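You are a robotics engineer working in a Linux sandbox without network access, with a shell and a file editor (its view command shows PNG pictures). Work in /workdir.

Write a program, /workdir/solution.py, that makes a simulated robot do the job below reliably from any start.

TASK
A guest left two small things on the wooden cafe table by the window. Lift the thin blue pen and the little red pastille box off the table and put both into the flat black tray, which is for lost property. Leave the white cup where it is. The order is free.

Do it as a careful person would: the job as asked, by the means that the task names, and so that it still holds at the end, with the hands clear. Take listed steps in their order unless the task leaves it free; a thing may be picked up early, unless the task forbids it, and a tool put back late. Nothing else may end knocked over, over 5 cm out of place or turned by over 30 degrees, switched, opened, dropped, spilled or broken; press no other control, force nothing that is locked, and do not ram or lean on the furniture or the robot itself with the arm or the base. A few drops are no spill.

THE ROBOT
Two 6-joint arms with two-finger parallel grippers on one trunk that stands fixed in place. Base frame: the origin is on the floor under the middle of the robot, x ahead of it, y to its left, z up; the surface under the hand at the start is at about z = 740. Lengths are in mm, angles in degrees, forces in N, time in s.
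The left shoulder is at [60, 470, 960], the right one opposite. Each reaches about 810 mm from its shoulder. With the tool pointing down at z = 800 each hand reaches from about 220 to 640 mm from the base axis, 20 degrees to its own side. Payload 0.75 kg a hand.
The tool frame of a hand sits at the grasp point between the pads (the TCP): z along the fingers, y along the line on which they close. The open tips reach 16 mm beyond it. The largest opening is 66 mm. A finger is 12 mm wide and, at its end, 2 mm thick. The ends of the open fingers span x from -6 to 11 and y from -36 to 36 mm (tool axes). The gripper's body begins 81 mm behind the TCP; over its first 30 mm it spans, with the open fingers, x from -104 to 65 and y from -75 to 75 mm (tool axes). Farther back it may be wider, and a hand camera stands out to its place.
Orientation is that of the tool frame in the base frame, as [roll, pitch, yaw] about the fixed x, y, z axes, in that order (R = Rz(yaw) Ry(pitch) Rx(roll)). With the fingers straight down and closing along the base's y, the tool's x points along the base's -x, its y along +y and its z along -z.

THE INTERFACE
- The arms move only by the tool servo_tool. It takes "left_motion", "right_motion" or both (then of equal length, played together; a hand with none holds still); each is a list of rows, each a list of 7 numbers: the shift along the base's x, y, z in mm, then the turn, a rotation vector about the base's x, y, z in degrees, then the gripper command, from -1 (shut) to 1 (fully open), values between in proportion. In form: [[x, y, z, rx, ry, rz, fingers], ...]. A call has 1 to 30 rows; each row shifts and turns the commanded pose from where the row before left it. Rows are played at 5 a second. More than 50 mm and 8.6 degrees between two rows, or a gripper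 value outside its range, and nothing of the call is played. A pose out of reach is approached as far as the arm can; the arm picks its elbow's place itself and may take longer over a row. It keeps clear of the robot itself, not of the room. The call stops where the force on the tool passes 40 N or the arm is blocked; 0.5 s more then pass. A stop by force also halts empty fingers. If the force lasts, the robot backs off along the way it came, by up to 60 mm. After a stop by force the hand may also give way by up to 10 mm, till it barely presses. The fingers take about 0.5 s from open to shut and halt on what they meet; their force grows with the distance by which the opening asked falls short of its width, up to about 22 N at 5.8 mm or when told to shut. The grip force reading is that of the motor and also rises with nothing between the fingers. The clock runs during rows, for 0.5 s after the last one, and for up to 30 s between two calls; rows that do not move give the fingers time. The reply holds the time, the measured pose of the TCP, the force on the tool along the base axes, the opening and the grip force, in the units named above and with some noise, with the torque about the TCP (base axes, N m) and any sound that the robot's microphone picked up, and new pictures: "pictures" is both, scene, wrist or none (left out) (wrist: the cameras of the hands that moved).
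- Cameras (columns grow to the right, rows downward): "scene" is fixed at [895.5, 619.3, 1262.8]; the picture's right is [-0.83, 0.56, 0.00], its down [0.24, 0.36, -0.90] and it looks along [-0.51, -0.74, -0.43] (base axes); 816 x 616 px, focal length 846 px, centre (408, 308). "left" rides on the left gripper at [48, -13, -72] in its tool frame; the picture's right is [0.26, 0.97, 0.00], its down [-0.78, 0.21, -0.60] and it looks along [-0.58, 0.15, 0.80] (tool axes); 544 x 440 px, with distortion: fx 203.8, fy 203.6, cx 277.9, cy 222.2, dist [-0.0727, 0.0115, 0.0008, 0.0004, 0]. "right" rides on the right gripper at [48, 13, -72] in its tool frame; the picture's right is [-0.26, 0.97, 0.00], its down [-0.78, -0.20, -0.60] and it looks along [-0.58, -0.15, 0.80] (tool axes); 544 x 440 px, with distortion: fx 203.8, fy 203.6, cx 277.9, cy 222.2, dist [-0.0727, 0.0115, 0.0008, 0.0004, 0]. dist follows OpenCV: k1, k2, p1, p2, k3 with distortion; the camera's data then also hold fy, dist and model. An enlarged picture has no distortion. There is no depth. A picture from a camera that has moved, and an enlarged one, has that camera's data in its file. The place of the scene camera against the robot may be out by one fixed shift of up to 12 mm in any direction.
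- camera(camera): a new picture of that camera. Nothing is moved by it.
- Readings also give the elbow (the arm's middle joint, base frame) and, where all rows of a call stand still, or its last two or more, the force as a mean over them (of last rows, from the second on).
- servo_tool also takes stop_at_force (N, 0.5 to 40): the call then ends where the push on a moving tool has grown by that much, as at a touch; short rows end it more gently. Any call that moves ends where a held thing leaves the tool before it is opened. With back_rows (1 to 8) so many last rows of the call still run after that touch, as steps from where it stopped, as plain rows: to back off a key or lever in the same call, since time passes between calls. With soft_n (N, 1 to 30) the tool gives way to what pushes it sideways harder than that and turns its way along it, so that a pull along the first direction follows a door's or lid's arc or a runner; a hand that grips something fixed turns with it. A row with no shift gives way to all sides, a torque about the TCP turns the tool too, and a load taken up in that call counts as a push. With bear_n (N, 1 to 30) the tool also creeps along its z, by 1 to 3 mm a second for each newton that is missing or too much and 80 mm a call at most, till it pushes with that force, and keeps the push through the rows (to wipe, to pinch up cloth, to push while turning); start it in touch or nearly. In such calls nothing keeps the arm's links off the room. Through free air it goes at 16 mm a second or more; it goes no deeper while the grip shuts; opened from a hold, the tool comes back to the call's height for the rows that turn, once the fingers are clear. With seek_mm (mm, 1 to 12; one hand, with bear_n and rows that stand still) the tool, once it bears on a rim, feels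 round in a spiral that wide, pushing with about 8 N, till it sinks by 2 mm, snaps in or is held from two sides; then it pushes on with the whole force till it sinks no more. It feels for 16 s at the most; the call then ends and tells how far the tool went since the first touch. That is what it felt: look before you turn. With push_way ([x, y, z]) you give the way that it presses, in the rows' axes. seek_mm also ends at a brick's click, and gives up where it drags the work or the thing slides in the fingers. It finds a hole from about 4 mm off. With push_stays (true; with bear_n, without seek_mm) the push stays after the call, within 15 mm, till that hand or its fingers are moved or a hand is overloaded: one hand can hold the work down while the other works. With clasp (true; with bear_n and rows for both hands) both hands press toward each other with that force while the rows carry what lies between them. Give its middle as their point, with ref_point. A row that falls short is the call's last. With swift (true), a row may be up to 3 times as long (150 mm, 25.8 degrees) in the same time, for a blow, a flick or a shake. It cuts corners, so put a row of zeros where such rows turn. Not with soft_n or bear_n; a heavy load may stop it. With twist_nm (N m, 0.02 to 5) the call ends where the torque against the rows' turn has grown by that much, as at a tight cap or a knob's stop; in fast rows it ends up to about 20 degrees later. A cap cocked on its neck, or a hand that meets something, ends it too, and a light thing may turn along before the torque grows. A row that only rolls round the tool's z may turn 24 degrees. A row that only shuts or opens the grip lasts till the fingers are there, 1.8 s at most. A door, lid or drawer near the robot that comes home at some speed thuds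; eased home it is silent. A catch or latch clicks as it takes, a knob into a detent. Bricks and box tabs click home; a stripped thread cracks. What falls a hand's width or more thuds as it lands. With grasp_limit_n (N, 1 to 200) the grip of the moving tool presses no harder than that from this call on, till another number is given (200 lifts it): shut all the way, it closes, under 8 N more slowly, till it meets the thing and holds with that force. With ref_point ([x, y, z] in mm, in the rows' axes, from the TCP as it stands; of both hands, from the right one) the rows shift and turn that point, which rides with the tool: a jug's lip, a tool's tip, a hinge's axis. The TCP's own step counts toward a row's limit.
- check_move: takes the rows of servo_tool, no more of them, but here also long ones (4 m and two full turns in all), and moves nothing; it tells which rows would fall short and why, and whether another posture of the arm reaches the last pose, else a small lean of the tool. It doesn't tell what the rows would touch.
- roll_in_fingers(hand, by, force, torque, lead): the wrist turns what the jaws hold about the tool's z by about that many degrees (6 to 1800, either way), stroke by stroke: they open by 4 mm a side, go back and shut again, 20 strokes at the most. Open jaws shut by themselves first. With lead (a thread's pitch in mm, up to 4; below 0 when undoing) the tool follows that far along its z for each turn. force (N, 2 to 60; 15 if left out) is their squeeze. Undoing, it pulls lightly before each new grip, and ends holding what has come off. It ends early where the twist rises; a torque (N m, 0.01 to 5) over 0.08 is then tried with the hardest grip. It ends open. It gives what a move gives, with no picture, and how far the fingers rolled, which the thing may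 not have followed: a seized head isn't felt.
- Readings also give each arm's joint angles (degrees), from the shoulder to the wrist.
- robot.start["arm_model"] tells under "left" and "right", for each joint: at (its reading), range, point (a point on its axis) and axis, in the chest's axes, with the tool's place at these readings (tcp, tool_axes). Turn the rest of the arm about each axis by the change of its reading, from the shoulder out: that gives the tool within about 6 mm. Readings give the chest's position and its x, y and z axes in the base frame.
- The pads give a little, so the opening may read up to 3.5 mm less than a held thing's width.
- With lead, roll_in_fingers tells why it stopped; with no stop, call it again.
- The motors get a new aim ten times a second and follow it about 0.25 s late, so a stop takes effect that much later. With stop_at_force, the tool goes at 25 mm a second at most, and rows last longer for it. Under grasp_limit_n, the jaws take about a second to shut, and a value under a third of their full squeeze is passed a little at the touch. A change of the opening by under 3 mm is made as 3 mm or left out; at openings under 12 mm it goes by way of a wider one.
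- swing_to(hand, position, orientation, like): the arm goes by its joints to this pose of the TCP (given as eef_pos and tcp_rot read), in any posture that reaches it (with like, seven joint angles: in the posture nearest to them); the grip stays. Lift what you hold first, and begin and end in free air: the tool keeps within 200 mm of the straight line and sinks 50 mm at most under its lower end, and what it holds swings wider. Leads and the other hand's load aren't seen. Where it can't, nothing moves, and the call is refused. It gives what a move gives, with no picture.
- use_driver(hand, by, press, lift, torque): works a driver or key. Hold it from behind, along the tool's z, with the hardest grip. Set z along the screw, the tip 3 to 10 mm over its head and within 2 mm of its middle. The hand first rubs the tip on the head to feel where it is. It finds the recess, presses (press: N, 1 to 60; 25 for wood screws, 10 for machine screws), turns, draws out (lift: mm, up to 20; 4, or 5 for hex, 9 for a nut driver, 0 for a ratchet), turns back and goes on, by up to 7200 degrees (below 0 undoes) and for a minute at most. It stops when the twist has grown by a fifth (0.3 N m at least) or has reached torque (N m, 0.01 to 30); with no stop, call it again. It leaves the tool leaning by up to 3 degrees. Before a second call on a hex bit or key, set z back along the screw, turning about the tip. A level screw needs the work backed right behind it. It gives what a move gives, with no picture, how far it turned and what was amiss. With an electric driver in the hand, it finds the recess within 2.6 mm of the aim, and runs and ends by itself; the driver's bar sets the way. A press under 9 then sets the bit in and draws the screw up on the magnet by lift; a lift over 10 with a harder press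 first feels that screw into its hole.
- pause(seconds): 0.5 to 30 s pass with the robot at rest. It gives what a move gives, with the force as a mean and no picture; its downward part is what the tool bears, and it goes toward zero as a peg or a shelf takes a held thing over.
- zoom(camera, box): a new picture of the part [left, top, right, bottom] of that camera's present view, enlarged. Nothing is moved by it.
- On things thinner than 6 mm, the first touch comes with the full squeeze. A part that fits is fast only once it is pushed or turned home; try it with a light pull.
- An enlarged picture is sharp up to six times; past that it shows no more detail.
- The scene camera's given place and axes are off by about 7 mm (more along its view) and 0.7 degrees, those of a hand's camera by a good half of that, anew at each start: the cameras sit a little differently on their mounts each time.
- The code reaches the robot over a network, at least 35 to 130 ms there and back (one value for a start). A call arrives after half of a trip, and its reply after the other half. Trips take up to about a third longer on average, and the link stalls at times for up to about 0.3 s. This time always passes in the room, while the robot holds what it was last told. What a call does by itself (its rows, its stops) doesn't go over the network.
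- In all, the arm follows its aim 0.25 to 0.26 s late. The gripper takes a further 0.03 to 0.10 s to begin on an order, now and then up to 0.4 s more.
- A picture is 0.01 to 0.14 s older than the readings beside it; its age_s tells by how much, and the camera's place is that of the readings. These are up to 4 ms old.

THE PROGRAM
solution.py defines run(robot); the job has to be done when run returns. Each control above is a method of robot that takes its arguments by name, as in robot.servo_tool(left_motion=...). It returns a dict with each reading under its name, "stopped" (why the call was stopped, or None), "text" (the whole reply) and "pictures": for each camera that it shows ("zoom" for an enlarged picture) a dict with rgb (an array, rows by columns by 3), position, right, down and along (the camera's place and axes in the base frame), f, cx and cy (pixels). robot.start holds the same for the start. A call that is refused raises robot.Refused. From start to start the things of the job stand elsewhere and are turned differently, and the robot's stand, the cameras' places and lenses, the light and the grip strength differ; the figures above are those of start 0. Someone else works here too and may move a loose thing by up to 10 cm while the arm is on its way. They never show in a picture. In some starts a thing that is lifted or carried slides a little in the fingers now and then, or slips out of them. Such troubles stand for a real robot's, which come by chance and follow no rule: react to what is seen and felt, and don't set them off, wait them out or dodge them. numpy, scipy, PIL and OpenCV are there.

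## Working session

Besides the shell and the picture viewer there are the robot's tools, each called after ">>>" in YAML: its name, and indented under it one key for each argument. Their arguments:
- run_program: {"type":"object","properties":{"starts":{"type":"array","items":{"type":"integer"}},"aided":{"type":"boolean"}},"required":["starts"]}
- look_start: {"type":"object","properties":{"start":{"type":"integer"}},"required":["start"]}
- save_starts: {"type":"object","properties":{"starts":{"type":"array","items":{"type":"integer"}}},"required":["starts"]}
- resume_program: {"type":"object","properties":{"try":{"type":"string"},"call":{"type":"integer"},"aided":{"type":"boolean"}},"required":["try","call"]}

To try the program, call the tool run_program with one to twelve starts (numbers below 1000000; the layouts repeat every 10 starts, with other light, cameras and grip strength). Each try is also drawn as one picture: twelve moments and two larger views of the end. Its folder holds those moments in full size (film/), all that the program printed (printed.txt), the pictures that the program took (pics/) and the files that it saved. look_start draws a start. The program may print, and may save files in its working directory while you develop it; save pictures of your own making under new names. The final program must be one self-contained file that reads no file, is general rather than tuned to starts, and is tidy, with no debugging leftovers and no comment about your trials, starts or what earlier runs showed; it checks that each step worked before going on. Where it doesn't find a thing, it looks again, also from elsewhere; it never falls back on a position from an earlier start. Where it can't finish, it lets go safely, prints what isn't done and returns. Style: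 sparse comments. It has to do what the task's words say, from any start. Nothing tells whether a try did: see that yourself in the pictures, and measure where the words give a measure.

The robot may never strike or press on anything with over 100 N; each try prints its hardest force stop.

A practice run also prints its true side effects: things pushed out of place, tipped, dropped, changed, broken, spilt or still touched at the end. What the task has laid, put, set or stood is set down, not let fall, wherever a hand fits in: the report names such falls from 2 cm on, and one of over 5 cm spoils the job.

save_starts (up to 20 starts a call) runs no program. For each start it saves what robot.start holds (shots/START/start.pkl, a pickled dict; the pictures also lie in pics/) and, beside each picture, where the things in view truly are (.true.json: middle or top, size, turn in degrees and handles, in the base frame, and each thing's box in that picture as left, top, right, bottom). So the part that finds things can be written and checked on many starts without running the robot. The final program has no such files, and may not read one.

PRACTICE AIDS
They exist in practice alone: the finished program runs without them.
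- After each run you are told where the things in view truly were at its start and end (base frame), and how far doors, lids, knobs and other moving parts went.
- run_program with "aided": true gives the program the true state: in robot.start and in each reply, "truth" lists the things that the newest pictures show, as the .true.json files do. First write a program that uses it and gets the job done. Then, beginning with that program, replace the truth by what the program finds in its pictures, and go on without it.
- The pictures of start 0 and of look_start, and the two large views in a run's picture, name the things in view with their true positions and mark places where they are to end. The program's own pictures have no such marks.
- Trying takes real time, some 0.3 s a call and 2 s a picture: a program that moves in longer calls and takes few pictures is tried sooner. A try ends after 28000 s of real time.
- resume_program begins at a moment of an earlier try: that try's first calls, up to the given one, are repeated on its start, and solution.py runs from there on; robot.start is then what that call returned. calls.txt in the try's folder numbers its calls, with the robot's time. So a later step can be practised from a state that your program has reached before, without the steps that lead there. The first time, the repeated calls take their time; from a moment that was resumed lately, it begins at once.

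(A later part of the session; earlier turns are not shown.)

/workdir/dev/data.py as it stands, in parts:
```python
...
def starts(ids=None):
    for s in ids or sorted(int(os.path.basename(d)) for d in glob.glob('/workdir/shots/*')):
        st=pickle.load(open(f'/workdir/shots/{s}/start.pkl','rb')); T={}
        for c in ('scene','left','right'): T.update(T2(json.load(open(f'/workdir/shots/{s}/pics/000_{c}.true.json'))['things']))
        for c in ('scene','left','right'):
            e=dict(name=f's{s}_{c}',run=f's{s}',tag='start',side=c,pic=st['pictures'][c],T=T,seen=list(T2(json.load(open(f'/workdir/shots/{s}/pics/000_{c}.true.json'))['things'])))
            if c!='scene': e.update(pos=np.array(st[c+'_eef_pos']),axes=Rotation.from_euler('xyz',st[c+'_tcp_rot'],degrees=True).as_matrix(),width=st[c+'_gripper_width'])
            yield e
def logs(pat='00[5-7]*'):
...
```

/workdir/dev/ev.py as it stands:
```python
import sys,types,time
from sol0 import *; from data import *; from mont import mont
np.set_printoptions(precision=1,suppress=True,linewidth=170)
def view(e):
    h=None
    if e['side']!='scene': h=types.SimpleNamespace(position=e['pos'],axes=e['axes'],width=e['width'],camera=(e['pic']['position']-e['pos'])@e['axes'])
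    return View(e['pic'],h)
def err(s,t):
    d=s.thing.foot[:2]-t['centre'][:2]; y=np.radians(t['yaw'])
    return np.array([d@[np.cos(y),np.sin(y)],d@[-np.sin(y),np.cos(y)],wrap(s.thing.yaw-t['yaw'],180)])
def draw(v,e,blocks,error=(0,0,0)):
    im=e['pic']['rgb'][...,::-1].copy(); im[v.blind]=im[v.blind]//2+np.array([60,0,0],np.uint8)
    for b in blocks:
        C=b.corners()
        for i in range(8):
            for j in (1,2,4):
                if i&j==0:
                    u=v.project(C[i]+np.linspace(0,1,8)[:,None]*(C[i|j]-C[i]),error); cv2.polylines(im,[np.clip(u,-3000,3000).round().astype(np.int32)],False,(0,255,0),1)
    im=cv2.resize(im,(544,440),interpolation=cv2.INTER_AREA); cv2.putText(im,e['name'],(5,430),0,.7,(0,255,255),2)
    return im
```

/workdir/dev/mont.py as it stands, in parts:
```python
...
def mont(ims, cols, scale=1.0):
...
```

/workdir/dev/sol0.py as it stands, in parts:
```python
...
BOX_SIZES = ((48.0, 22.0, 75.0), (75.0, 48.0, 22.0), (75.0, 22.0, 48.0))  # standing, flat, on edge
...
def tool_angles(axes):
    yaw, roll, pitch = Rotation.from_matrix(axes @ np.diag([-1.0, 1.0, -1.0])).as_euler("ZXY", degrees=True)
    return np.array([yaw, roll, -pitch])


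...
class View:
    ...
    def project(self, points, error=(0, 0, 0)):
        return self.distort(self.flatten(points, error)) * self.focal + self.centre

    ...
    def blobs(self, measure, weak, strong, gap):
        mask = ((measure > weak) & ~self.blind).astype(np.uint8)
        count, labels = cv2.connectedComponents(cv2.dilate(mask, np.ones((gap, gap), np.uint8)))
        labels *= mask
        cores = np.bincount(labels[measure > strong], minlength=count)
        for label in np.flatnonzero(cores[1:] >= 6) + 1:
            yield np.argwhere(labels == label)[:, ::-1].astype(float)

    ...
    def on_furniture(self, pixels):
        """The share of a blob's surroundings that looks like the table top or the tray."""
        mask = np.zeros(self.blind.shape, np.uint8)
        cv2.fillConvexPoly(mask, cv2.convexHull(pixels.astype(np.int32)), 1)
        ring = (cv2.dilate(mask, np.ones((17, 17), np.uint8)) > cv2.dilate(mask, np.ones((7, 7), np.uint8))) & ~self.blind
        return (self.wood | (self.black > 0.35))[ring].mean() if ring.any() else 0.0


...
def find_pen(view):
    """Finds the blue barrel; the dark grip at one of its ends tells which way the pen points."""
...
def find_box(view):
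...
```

View /workdir/dev/m1.png

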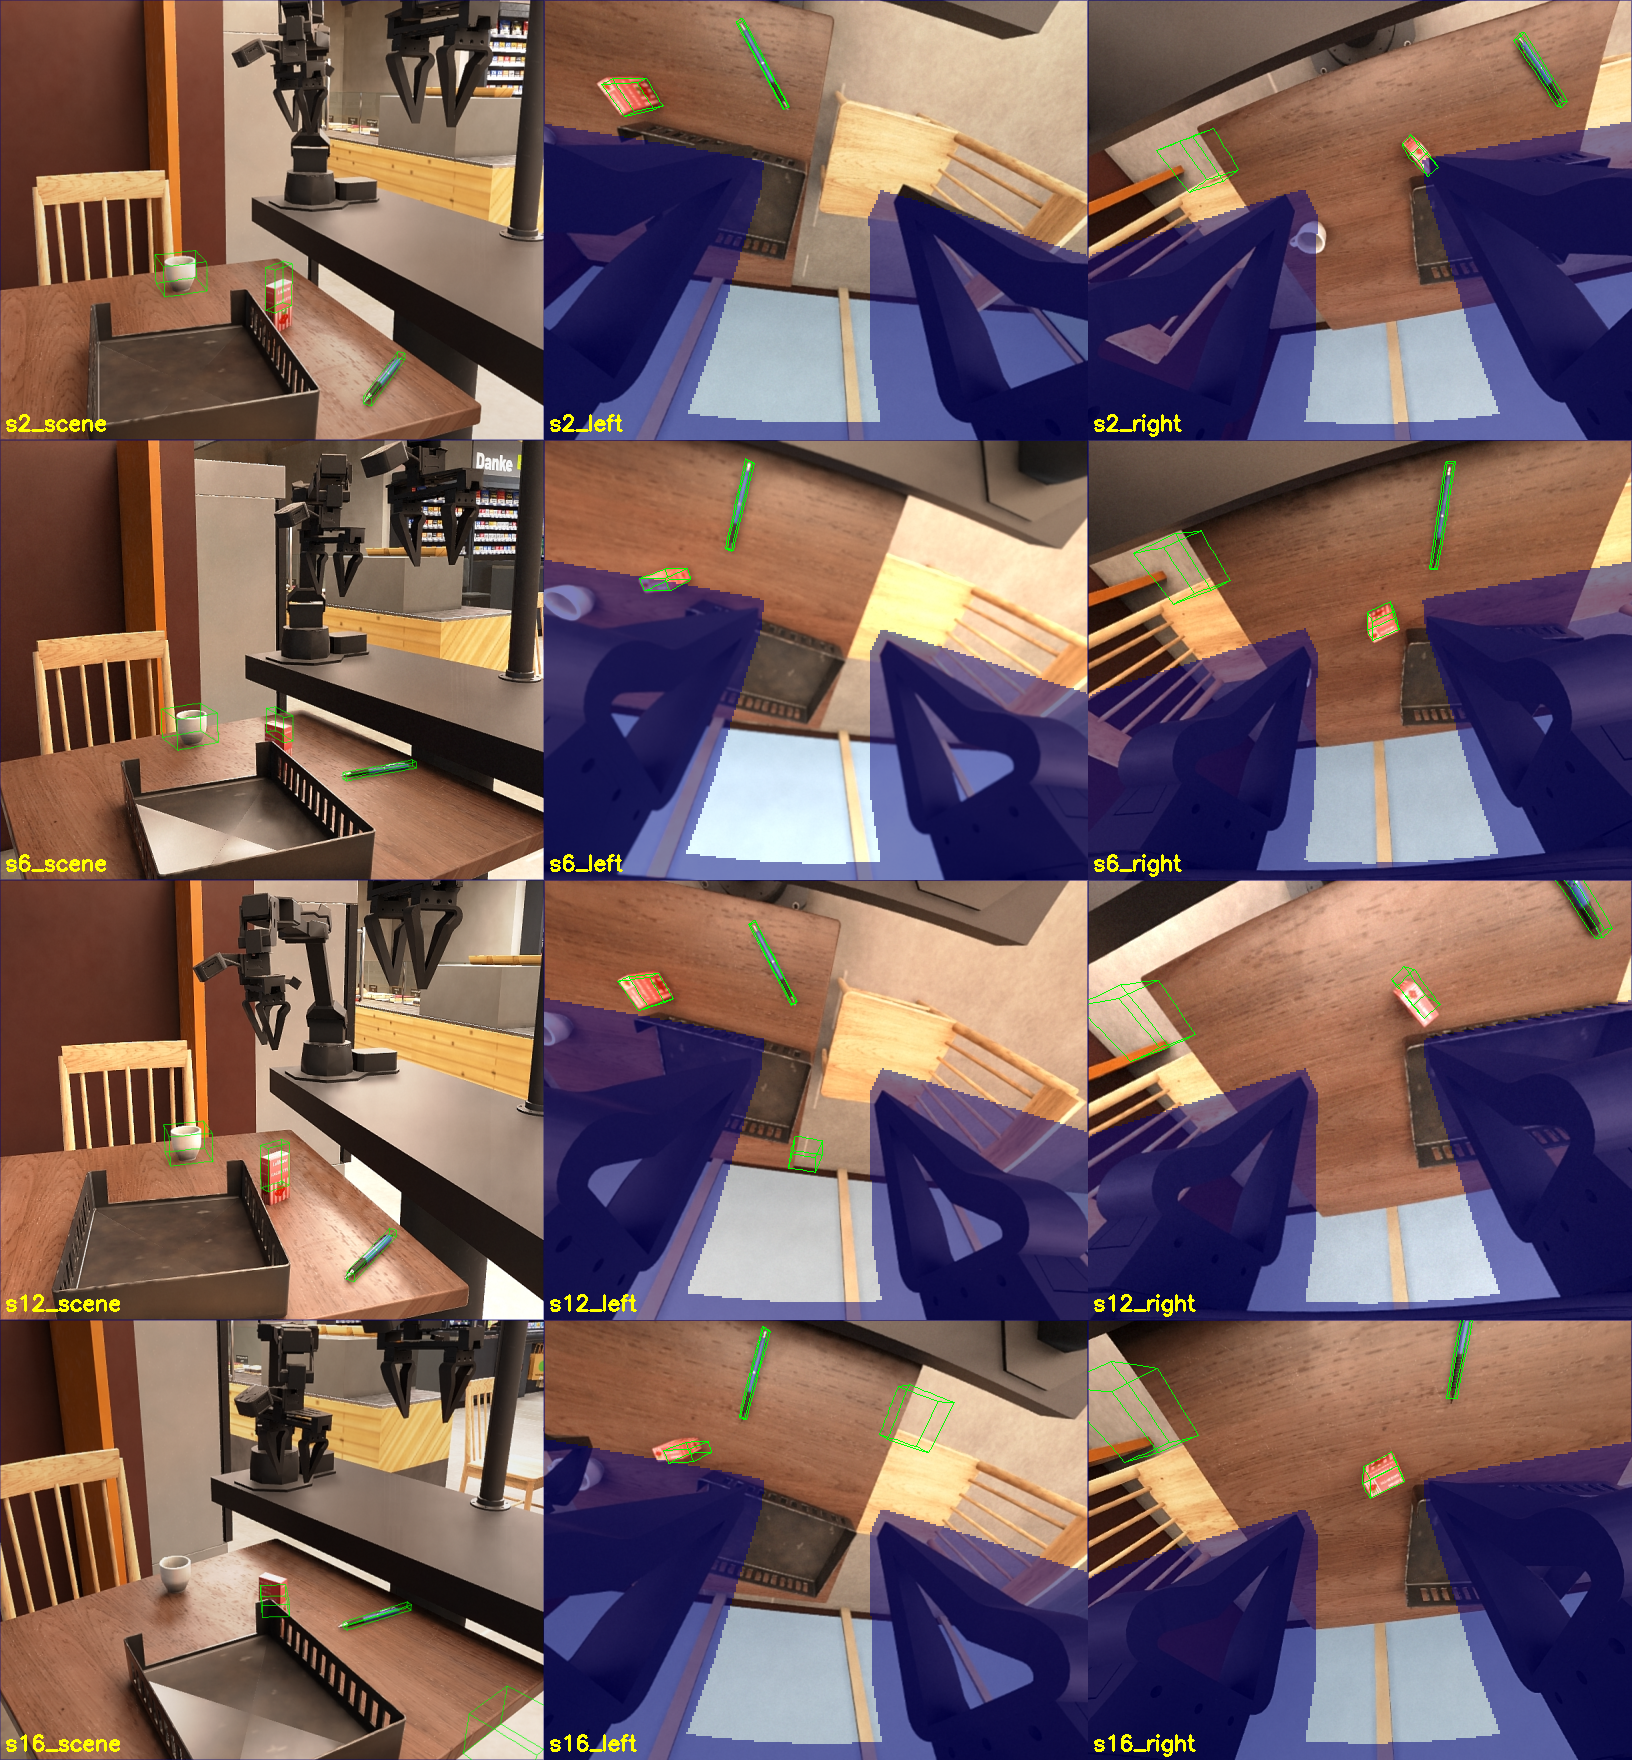

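```bash
cd /workdir/dev; cat > t.py <<'E'
from ev import *
for e in logs():
    if e['side']=='scene' or not any(e['tag'].endswith(k) for k in ('_h1','_h2','_at')): continue
    t0=time.time(); v=view(e); out=f"{e['name']:18s} {e['side'][0]} tilt{tool_angles(e['axes'])[2]:3.0f}"
    n=e['tag'][:3]; s=(find_pen if n=='pen' else find_box)(v)
    if s is None: out+=" MISS"
    else:
        ex=''
        if n=='box': ex=f"{BOX_SIZES.index(s.thing.size)} {s.info[0]:.0f} cut{s.info[1]:.2f} {s.info[2]}"
        out+=f" {str(err(s,e['T'][n])):20s} d{s.doubt:3.0f} {'w' if s.whole else 'c'} {ex:8s}"
    print(out)
E
python3 t.py
```

```text
05s0_1_pen_h1      l tilt 22 [ 0.7  8.7 -1.5]     d 13 w         
05s0_2_pen_h2      l tilt 20 [-2.3  5.2 -1.6]     d  7 w         
05s0_3_pen_at      l tilt 20 [-7.2  3.2 -1.5]     d  4 w         
05s0_10_box_h1     r tilt 31 [12.9 -8.5 -6.4]     d 16 w 2 5 cut0.00 [ 0.2 -3.3  0. ]
05s0_11_box_h2     r tilt 30 [-0.8 -1.4 -1.2]     d 10 w 0 1 cut0.00 [ 0.2 -2.4  2.4]
05s0_12_box_at     r tilt 30 [-1.1 -0.4 -0.4]     d  7 c 0 3 cut0.11 [ 0.1 -3.3  0.3]
05s5_1_pen_h1      l tilt 21 [ 8.8  5.  -0.1]     d 13 w         
05s5_2_pen_h2      l tilt 20 [ 5.3  2.  -0.2]     d 10 c         
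05s5_3_pen_at      l tilt 20 MISS
06s1_1_pen_h1      l tilt 20 [ 2.9  1.9 -3.5]     d 12 w         
06s1_2_pen_h2      l tilt 20 [-0.3  1.  -3.8]     d  6 w         
06s1_3_pen_at      l tilt 20 [-0.8 -0.8 -3.8]     d  4 w         
06s1_10_box_h1     l tilt 20 [-12.6  -2.4  -2.7]  d 14 w 0 2 cut0.00 [1.7 0.1 6.3]
06s1_11_box_h2     l tilt 20 [-4.8 -2.2 -2.2]     d 10 w 0 2 cut0.00 [0.8 1.2 7.1]
06s1_12_box_at     l tilt 20 [-0.4 -1.  -1.2]     d  6 w 0 7 cut0.00 [-0.9  1.   9.8]
06s4_1_pen_h1      l tilt  1 [-18.4  23.3 -10.2]  d 12 w         
06s4_2_pen_h2      l tilt -0 [-11.   15.5 -11.5]  d  6 w         
06s4_3_pen_at      l tilt -1 [ -7.2  12.  -13.2]  d  4 w         
06s4_10_box_h1     r tilt  0 [ 2.3 -6.3 -0.6]     d 13 w 0 2 cut0.00 [-3.2 -1.2 -2.1]
06s4_11_box_h2     r tilt -0 [ 3.5 -5.6 -1.3]     d  9 w 0 1 cut0.00 [-3.1  0.2 -2.1]
06s4_12_box_at     r tilt -0 [ 0.3 -3.9 -0.5]     d  6 w 0 1 cut0.00 [-3.5 -0.3  0.2]
06s4_18_box_h1     l tilt 10 [-2.2 11.2 -9.8]     d 14 w 0 3 cut0.00 [-4.2  3.4 -0.9]
06s4_19_box_h2     l tilt  9 [-2.6 10.4 -9.6]     d  9 w 0 3 cut0.00 [-4.3  3.4 -1.6]
06s4_20_box_at     l tilt 10 [ -2.1  10.  -11. ]  d  6 c 0 2 cut0.14 [-4.3  2.3 -0.9]
06s5_1_pen_h1      l tilt 11 [ 4.4  6.7 -0.4]     d 12 w         
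06s5_2_pen_h2      l tilt 10 MISS
06s5_3_pen_h2      l tilt 10 [2.8 2.3 0.3]        d  6 w         
06s5_4_pen_at      l tilt 11 [2.8 0.3 0.2]        d  3 w         
06s8_1_pen_h1      l tilt 31 [-10.1   1.5   4.4]  d 13 w         
06s8_2_pen_h2      l tilt 30 [-9.9 -2.9  4.2]     d  7 c         
06s8_3_pen_at      l tilt 30 [-17.8  -3.7   4.1]  d  4 c         
06s8_10_box_h1     l tilt 26 [6.2 7.  3.3]        d 15 w 0 1 cut0.00 [2.6 0.9 0.7]
06s8_11_box_h2     l tilt 25 [5.6 7.9 3.1]        d 10 w 0 1 cut0.00 [3.  1.  1.1]
06s8_12_box_at     l tilt 25 [4.7 7.8 3.2]        d  7 w 0 1 cut0.06 [2.9 0.2 1. ]
07s11_1_pen_h1     l tilt 20 [ 8.   2.5 -4.2]     d 12 w         
07s11_2_pen_h2     l tilt 20 MISS
07s11_3_pen_h2     l tilt 20 [ 5.1  2.6 -4.1]     d  7 w         
07s11_4_pen_at     l tilt 20 [ 7.6  1.8 -3.9]     d  4 w         
07s11_11_box_h1    l tilt 20 [-5.  -1.9 -3.1]     d 14 w 0 1 cut0.00 [0.3 0.9 2.4]
07s11_12_box_h2    l tilt 20 [-1.9 -0.8 -3.3]     d 10 w 0 1 cut0.00 [-0.3  1.   1.6]
07s11_13_box_at    l tilt 20 [-0.3 -1.3 -3.6]     d  6 c 0 0 cut0.11 [-0.8  1.2  1.8]
07s18_1_pen_h1     l tilt 37 [11.8  2.3  2.8]     d 13 w         
07s18_2_pen_h2     l tilt 36 [7.7 1.2 2.9]        d  7 w         
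07s18_3_pen_at     l tilt 35 [ 3.3 -1.1  2.9]     d  4 w         
07s18_10_box_h1    l tilt 25 [11.2  8.3  5.6]     d 15 w 0 3 cut0.00 [ 2.   0.4 -4.9]
07s18_11_box_h2    l tilt 25 [11.6  7.3  3. ]     d 10 w 0 2 cut0.00 [ 2.4  0.5 -4.8]
07s18_12_box_at    l tilt 25 [11.9  6.6  3.2]     d  6 w 0 1 cut0.06 [ 2.9  0.5 -4.6]
07s2_1_pen_h1      l tilt  1 [-13.6   7.6   4.1]  d 11 w         
07s2_2_pen_h2      l tilt  0 [-10.8   7.    4.2]  d  6 w         
07s2_3_pen_at      l tilt -0 [-5.4  6.4  4.1]     d  3 c         
07s2_10_box_h1     l tilt 21 [  8.1 -11.    3.8]  d 15 w 0 1 cut0.00 [ 0.7  0.6 -1.5]
07s2_11_box_h2     l tilt 20 [ 6.3 -6.6  4.8]     d 10 w 0 0 cut0.00 [ 0.2  0.1 -0.5]
07s2_12_box_at     l tilt 20 [ 5.6 -5.8  6.3]     d  6 w 0 0 cut0.08 [-0.7 -0.4 -0.5]
07s3_1_pen_h1      l tilt 11 [14.7  1.2  3.1]     d 12 w         
07s3_2_pen_h2      l tilt 10 [-3.4 11.2  7.6]     d  9 c         
07s3_3_pen_h2      l tilt 10 [-0.4  8.8  5.1]     d  8 c         
07s3_4_pen_h2      l tilt 10 [3.1 5.9 3.9]        d  6 w         
07s3_5_pen_at      l tilt 11 [0.8 9.9 4.4]        d  4 w         
07s3_12_box_h1     l tilt 30 [ -3.3 -17.    1.1]  d 16 w 0 4 cut0.00 [ 2.9 -5.1 -7.5]
07s3_13_box_h2     l tilt 30 [ -1.9 -16.    1. ]  d 10 w 0 4 cut0.00 [ 1.6 -5.3 -8.2]
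07s3_14_box_at     l tilt 30 [  1.3 -15.    8.4]  d  7 c 0 5 cut0.11 [ 3.8 -1.7 -8.8]
07s5_1_pen_h1      l tilt 11 [ 4.3  6.6 -0.4]     d 12 w         
07s5_2_pen_h2      l tilt 10 [ 2.4  2.7 -0.7]     d  6 w         
07s5_3_pen_at      l tilt 10 [ 1.9  0.6 -0.8]     d  3 w         
07s6_1_pen_h1      l tilt -9 [-5.4 -8.9  1.3]     d 11 w         
07s6_2_pen_h2      l tilt-10 [-2.8 -5.6  2. ]     d  6 w         
07s6_3_pen_at      l tilt-11 [-2.8 -4.   2.1]     d  3 w         
07s6_10_box_h1     r tilt 21 MISS
07s6_11_box_h2     r tilt 20 [-10.4   4.2  -2.4]  d 10 w 0 1 cut0.00 [ 0.1 -2.2  3.5]
07s6_12_box_at     r tilt 20 [-10.    3.6  -2.9]  d  7 w 0 1 cut0.08 [ 0.2 -1.8  2.4]
07s6_18_box_h1     l tilt 26 [14.5  2.7 -2.4]     d 16 w 0 5 cut0.00 [ 1.5 -3.1  0.8]
07s6_19_box_h2     l tilt 25 [8.3 0.3 1.2]        d 10 w 0 1 cut0.00 [ 2.  -2.4  0.1]
07s6_20_box_at     l tilt 25 [6.7 0.5 5.4]        d  7 w 0 3 cut0.00 [ 1.  -1.6 -1.1]
07s7_1_pen_h1      r tilt 19 [-13.2   2.8   3. ]  d 13 w         
07s7_2_pen_h2      r tilt 20 [-10.7  -3.1   3.4]  d  7 w         
07s7_3_pen_at      r tilt 21 [-8.6 -8.1  3.6]     d  4 w         
07s7_10_box_h1     r tilt 20 [-3.3 -8.8  6.4]     d 15 w 0 2 cut0.00 [-1.   2.5  2.2]
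07s7_11_box_h2     r tilt 20 [ 3.8 -7.7  5.9]     d 10 w 0 1 cut0.00 [0.2 2.5 1.9]
07s7_12_box_at     r tilt 20 [ 6.9 -7.7  6. ]     d  6 w 0 1 cut0.00 [-0.5  1.7  3.7]
07s9_1_pen_h1      l tilt 20 [-3.1 -1.3  0.6]     d 12 w         
07s9_2_pen_h2      l tilt 20 [-2.7 -4.6 -2.2]     d  9 c         
07s9_3_pen_h2      l tilt 20 [-3.7 -0.4  0.1]     d  6 w         
07s9_4_pen_at      l tilt 21 [-13.4  -0.   -0. ]  d  4 w         
07s9_11_box_h1     r tilt 19 [ 4.8 -8.4 -8.3]     d 14 w 0 1 cut0.00 [-2.1 -0.3 -3.7]
07s9_12_box_h2     r tilt 20 [ 5.1 -6.4 -5.1]     d 10 w 0 2 cut0.00 [-3.6  0.6 -3.4]
07s9_13_box_at     r tilt 20 [ 4.  -4.9 -5.4]     d  6 w 0 1 cut0.00 [-3.5  0.4 -3.4]
```

```bash
cd /workdir/dev; cat > t.py <<'E'
from ev import *
ims=[]
want='07s6_10 05s0_10 05s5_3 06s5_2 07s11_2 07s3_2 07s3_3 06s8_3 07s3_14 07s18_10 07s6_18 06s4_3'.split()
for e in logs():
    if '_'.join(e['name'].split('_')[:2]) not in want: continue
    v=view(e); bl=[s.thing for s in (find_pen(v),find_box(v)) if s]
    ims.append(draw(v,e,bl))
cv2.imwrite('m1.png',mont(ims,3,1.0))
E
python3 t.py
```

```text
(no output)
```

View /workdir/dev/m1.png

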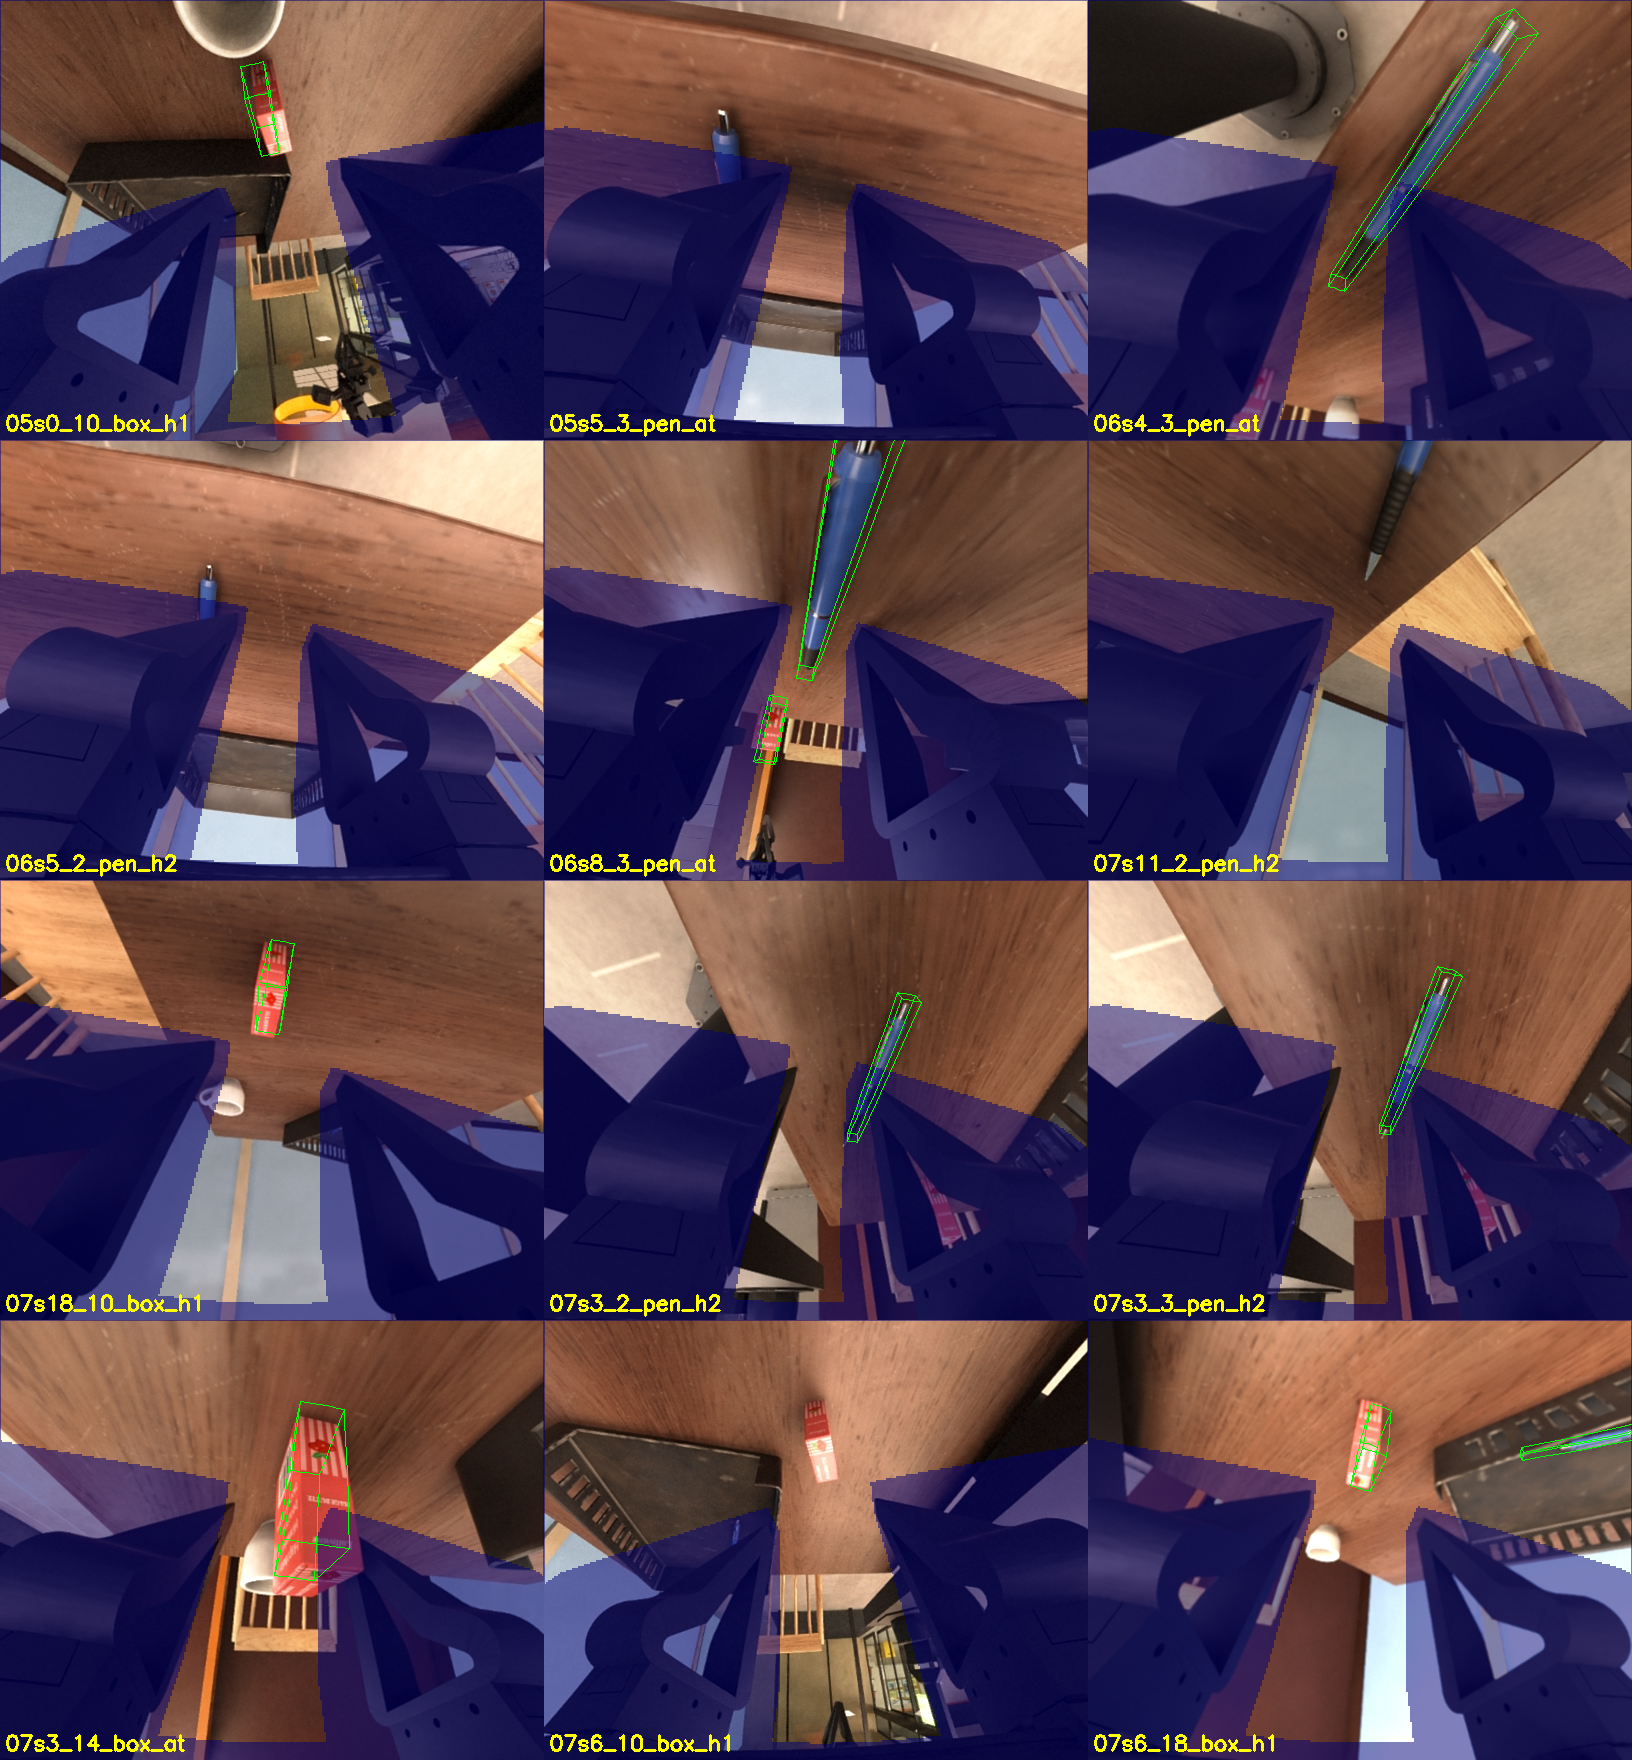

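```bash
cd /workdir/dev; cat > t.py <<'E'
from ev import *
ims=[]
want='07s6_10 05s0_10 07s6_18 07s18_10'.split()
for e in logs():
    if '_'.join(e['name'].split('_')[:2]) not in want: continue
    v=view(e); t=e['T']['box']; u=v.project(np.array(t['centre'])).astype(int)
    sl=np.s_[max(u[1]-80,0):max(u[1]-80,0)+160,u[0]-80:u[0]+80]
    a=e['pic']['rgb'][...,::-1][sl]; r=v.red[sl]
    m=np.dstack([v.wood[sl]*255,(r>20)*255,(r>38)*255]).astype(np.uint8)
    ims+=[a,cv2.cvtColor(np.clip(r*3+60,0,255).astype(np.uint8),cv2.COLOR_GRAY2BGR),m]
    print(e['name'],[(len(p),round(v.on_furniture(p),2)) for p in v.blobs(v.red,20,38,5)])
cv2.imwrite('m1.png',mont([cv2.resize(i,None,fx=2,fy=2,interpolation=cv2.INTER_NEAREST) for i in ims],6,1.0))
E
python3 t.py
```

```text
05s0_10_box_h1 [(1957, np.float64(0.96))]
07s18_10_box_h1 [(2788, np.float64(1.0))]
07s6_10_box_h1 [(969, np.float64(0.95))]
07s6_18_box_h1 [(1557, np.float64(1.0))]
```

View /workdir/dev/m1.png

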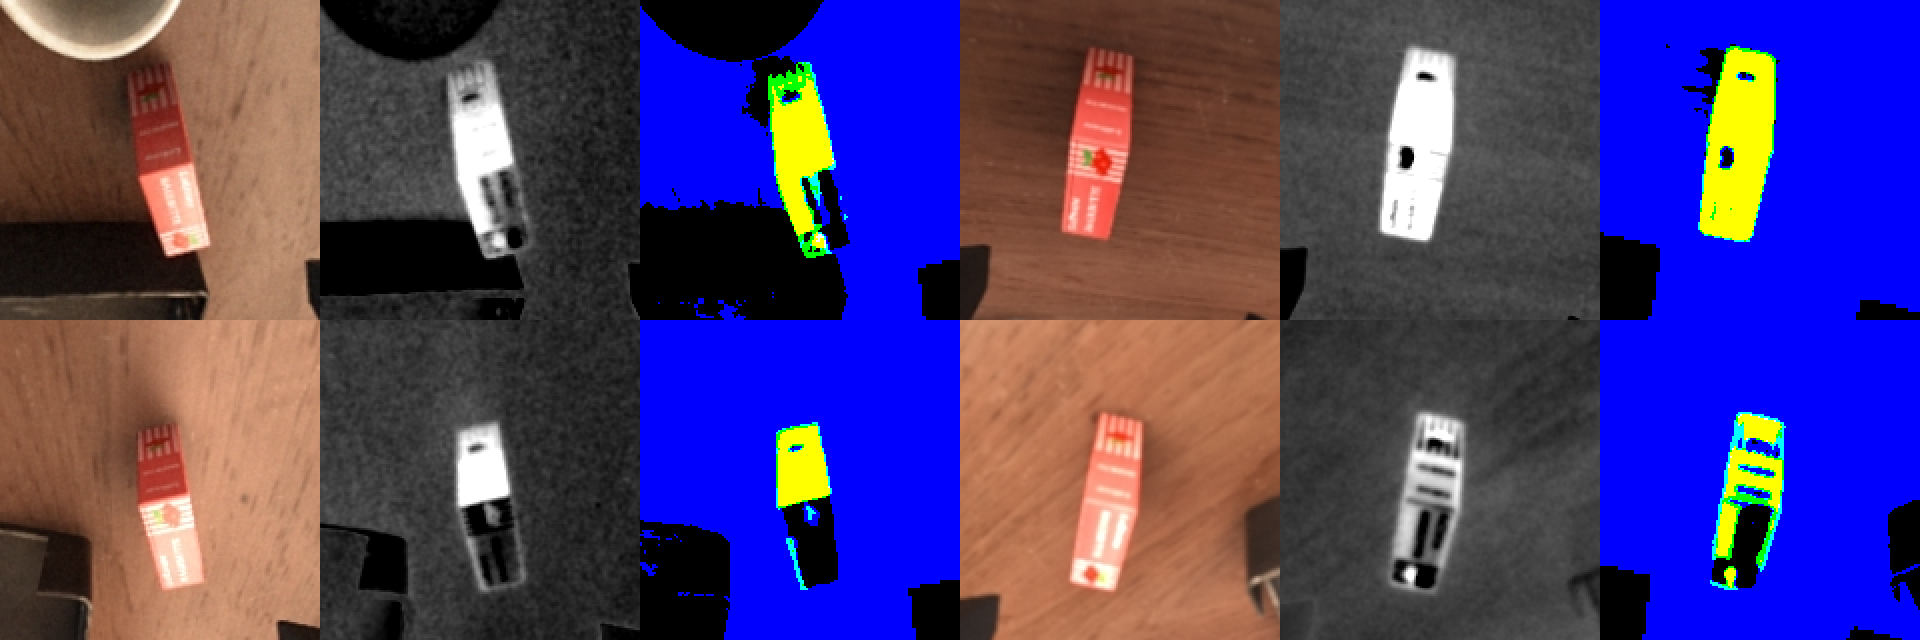

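```bash
cd /workdir/dev; cat > t.py <<'E'
from ev import *
want='07s6_10 05s0_10 07s6_18'.split()
for e in logs():
    if '_'.join(e['name'].split('_')[:2]) not in want: continue
    v=view(e); t=e['T']['box']; u=v.project(np.array(t['centre'])).astype(int)
    sl=np.s_[max(u[1]-80,0):max(u[1]-80,0)+160,u[0]-80:u[0]+80]
    a=cv2.GaussianBlur(e['pic']['rgb'],(0,0),.7)[sl]
    for row in (92,100,112):
        print(e['name'],row,' '.join('%d,%d,%d'%tuple(a[row,c]) for c in range(62,112,4)))
# how often is the table itself clipped
for e in list(starts())+list(logs()):
    v=view(e); rgb=e['pic']['rgb']; r=rgb[...,0]
    f=(v.wood&(r>243)).sum()
    if f>1500: print(e['name'],f,v.wood.sum())
E
python3 t.py
```

```text
05s0_10_box_h1 92 88,52,35 88,48,31 170,79,59 255,138,113 251,146,123 254,213,191 252,181,157 249,202,182 254,231,214 223,165,141 157,110,82 158,113,86 165,118,92
05s0_10_box_h1 100 71,38,23 78,44,28 83,41,25 224,114,91 255,144,119 249,168,143 254,215,194 254,190,165 255,237,218 253,205,180 165,110,82 161,114,86 156,111,83
05s0_10_box_h1 112 18,7,3 21,8,5 26,11,5 33,9,5 216,112,94 254,144,120 253,175,152 248,186,165 253,207,182 254,218,198 240,198,177 165,113,86 163,116,87
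07s6_10_box_h1 92 144,96,70 147,94,71 226,125,105 253,180,161 255,220,201 251,195,171 253,221,200 247,236,219 252,231,214 217,151,120 218,155,120 217,155,120 215,154,122
07s6_10_box_h1 100 157,105,76 163,107,79 179,112,88 253,223,199 247,240,180 248,193,154 250,175,145 254,230,207 251,242,229 217,153,124 217,152,119 212,152,116 213,152,119
07s6_10_box_h1 112 164,108,80 169,111,82 177,117,87 209,126,100 254,199,175 255,212,188 254,238,218 253,226,202 255,214,186 252,193,167 210,147,115 195,136,102 204,146,114
07s6_18_box_h1 92 252,158,136 254,172,150 254,186,163 255,194,171 254,196,173 252,180,157 254,155,131 168,87,63 149,89,64 152,91,65 149,85,59 158,93,66 162,97,68
07s6_18_box_h1 100 254,155,135 253,159,138 254,230,210 250,215,195 250,207,187 254,232,214 245,153,129 168,99,70 165,100,70 167,102,72 164,98,68 169,102,72 171,106,75
07s6_18_box_h1 112 254,158,138 251,182,161 255,246,227 249,193,172 255,251,238 251,166,142 183,105,74 179,110,78 171,104,74 159,95,65 160,96,66 163,98,68 174,107,75
07s6_7_pen_down 4891 18234
```

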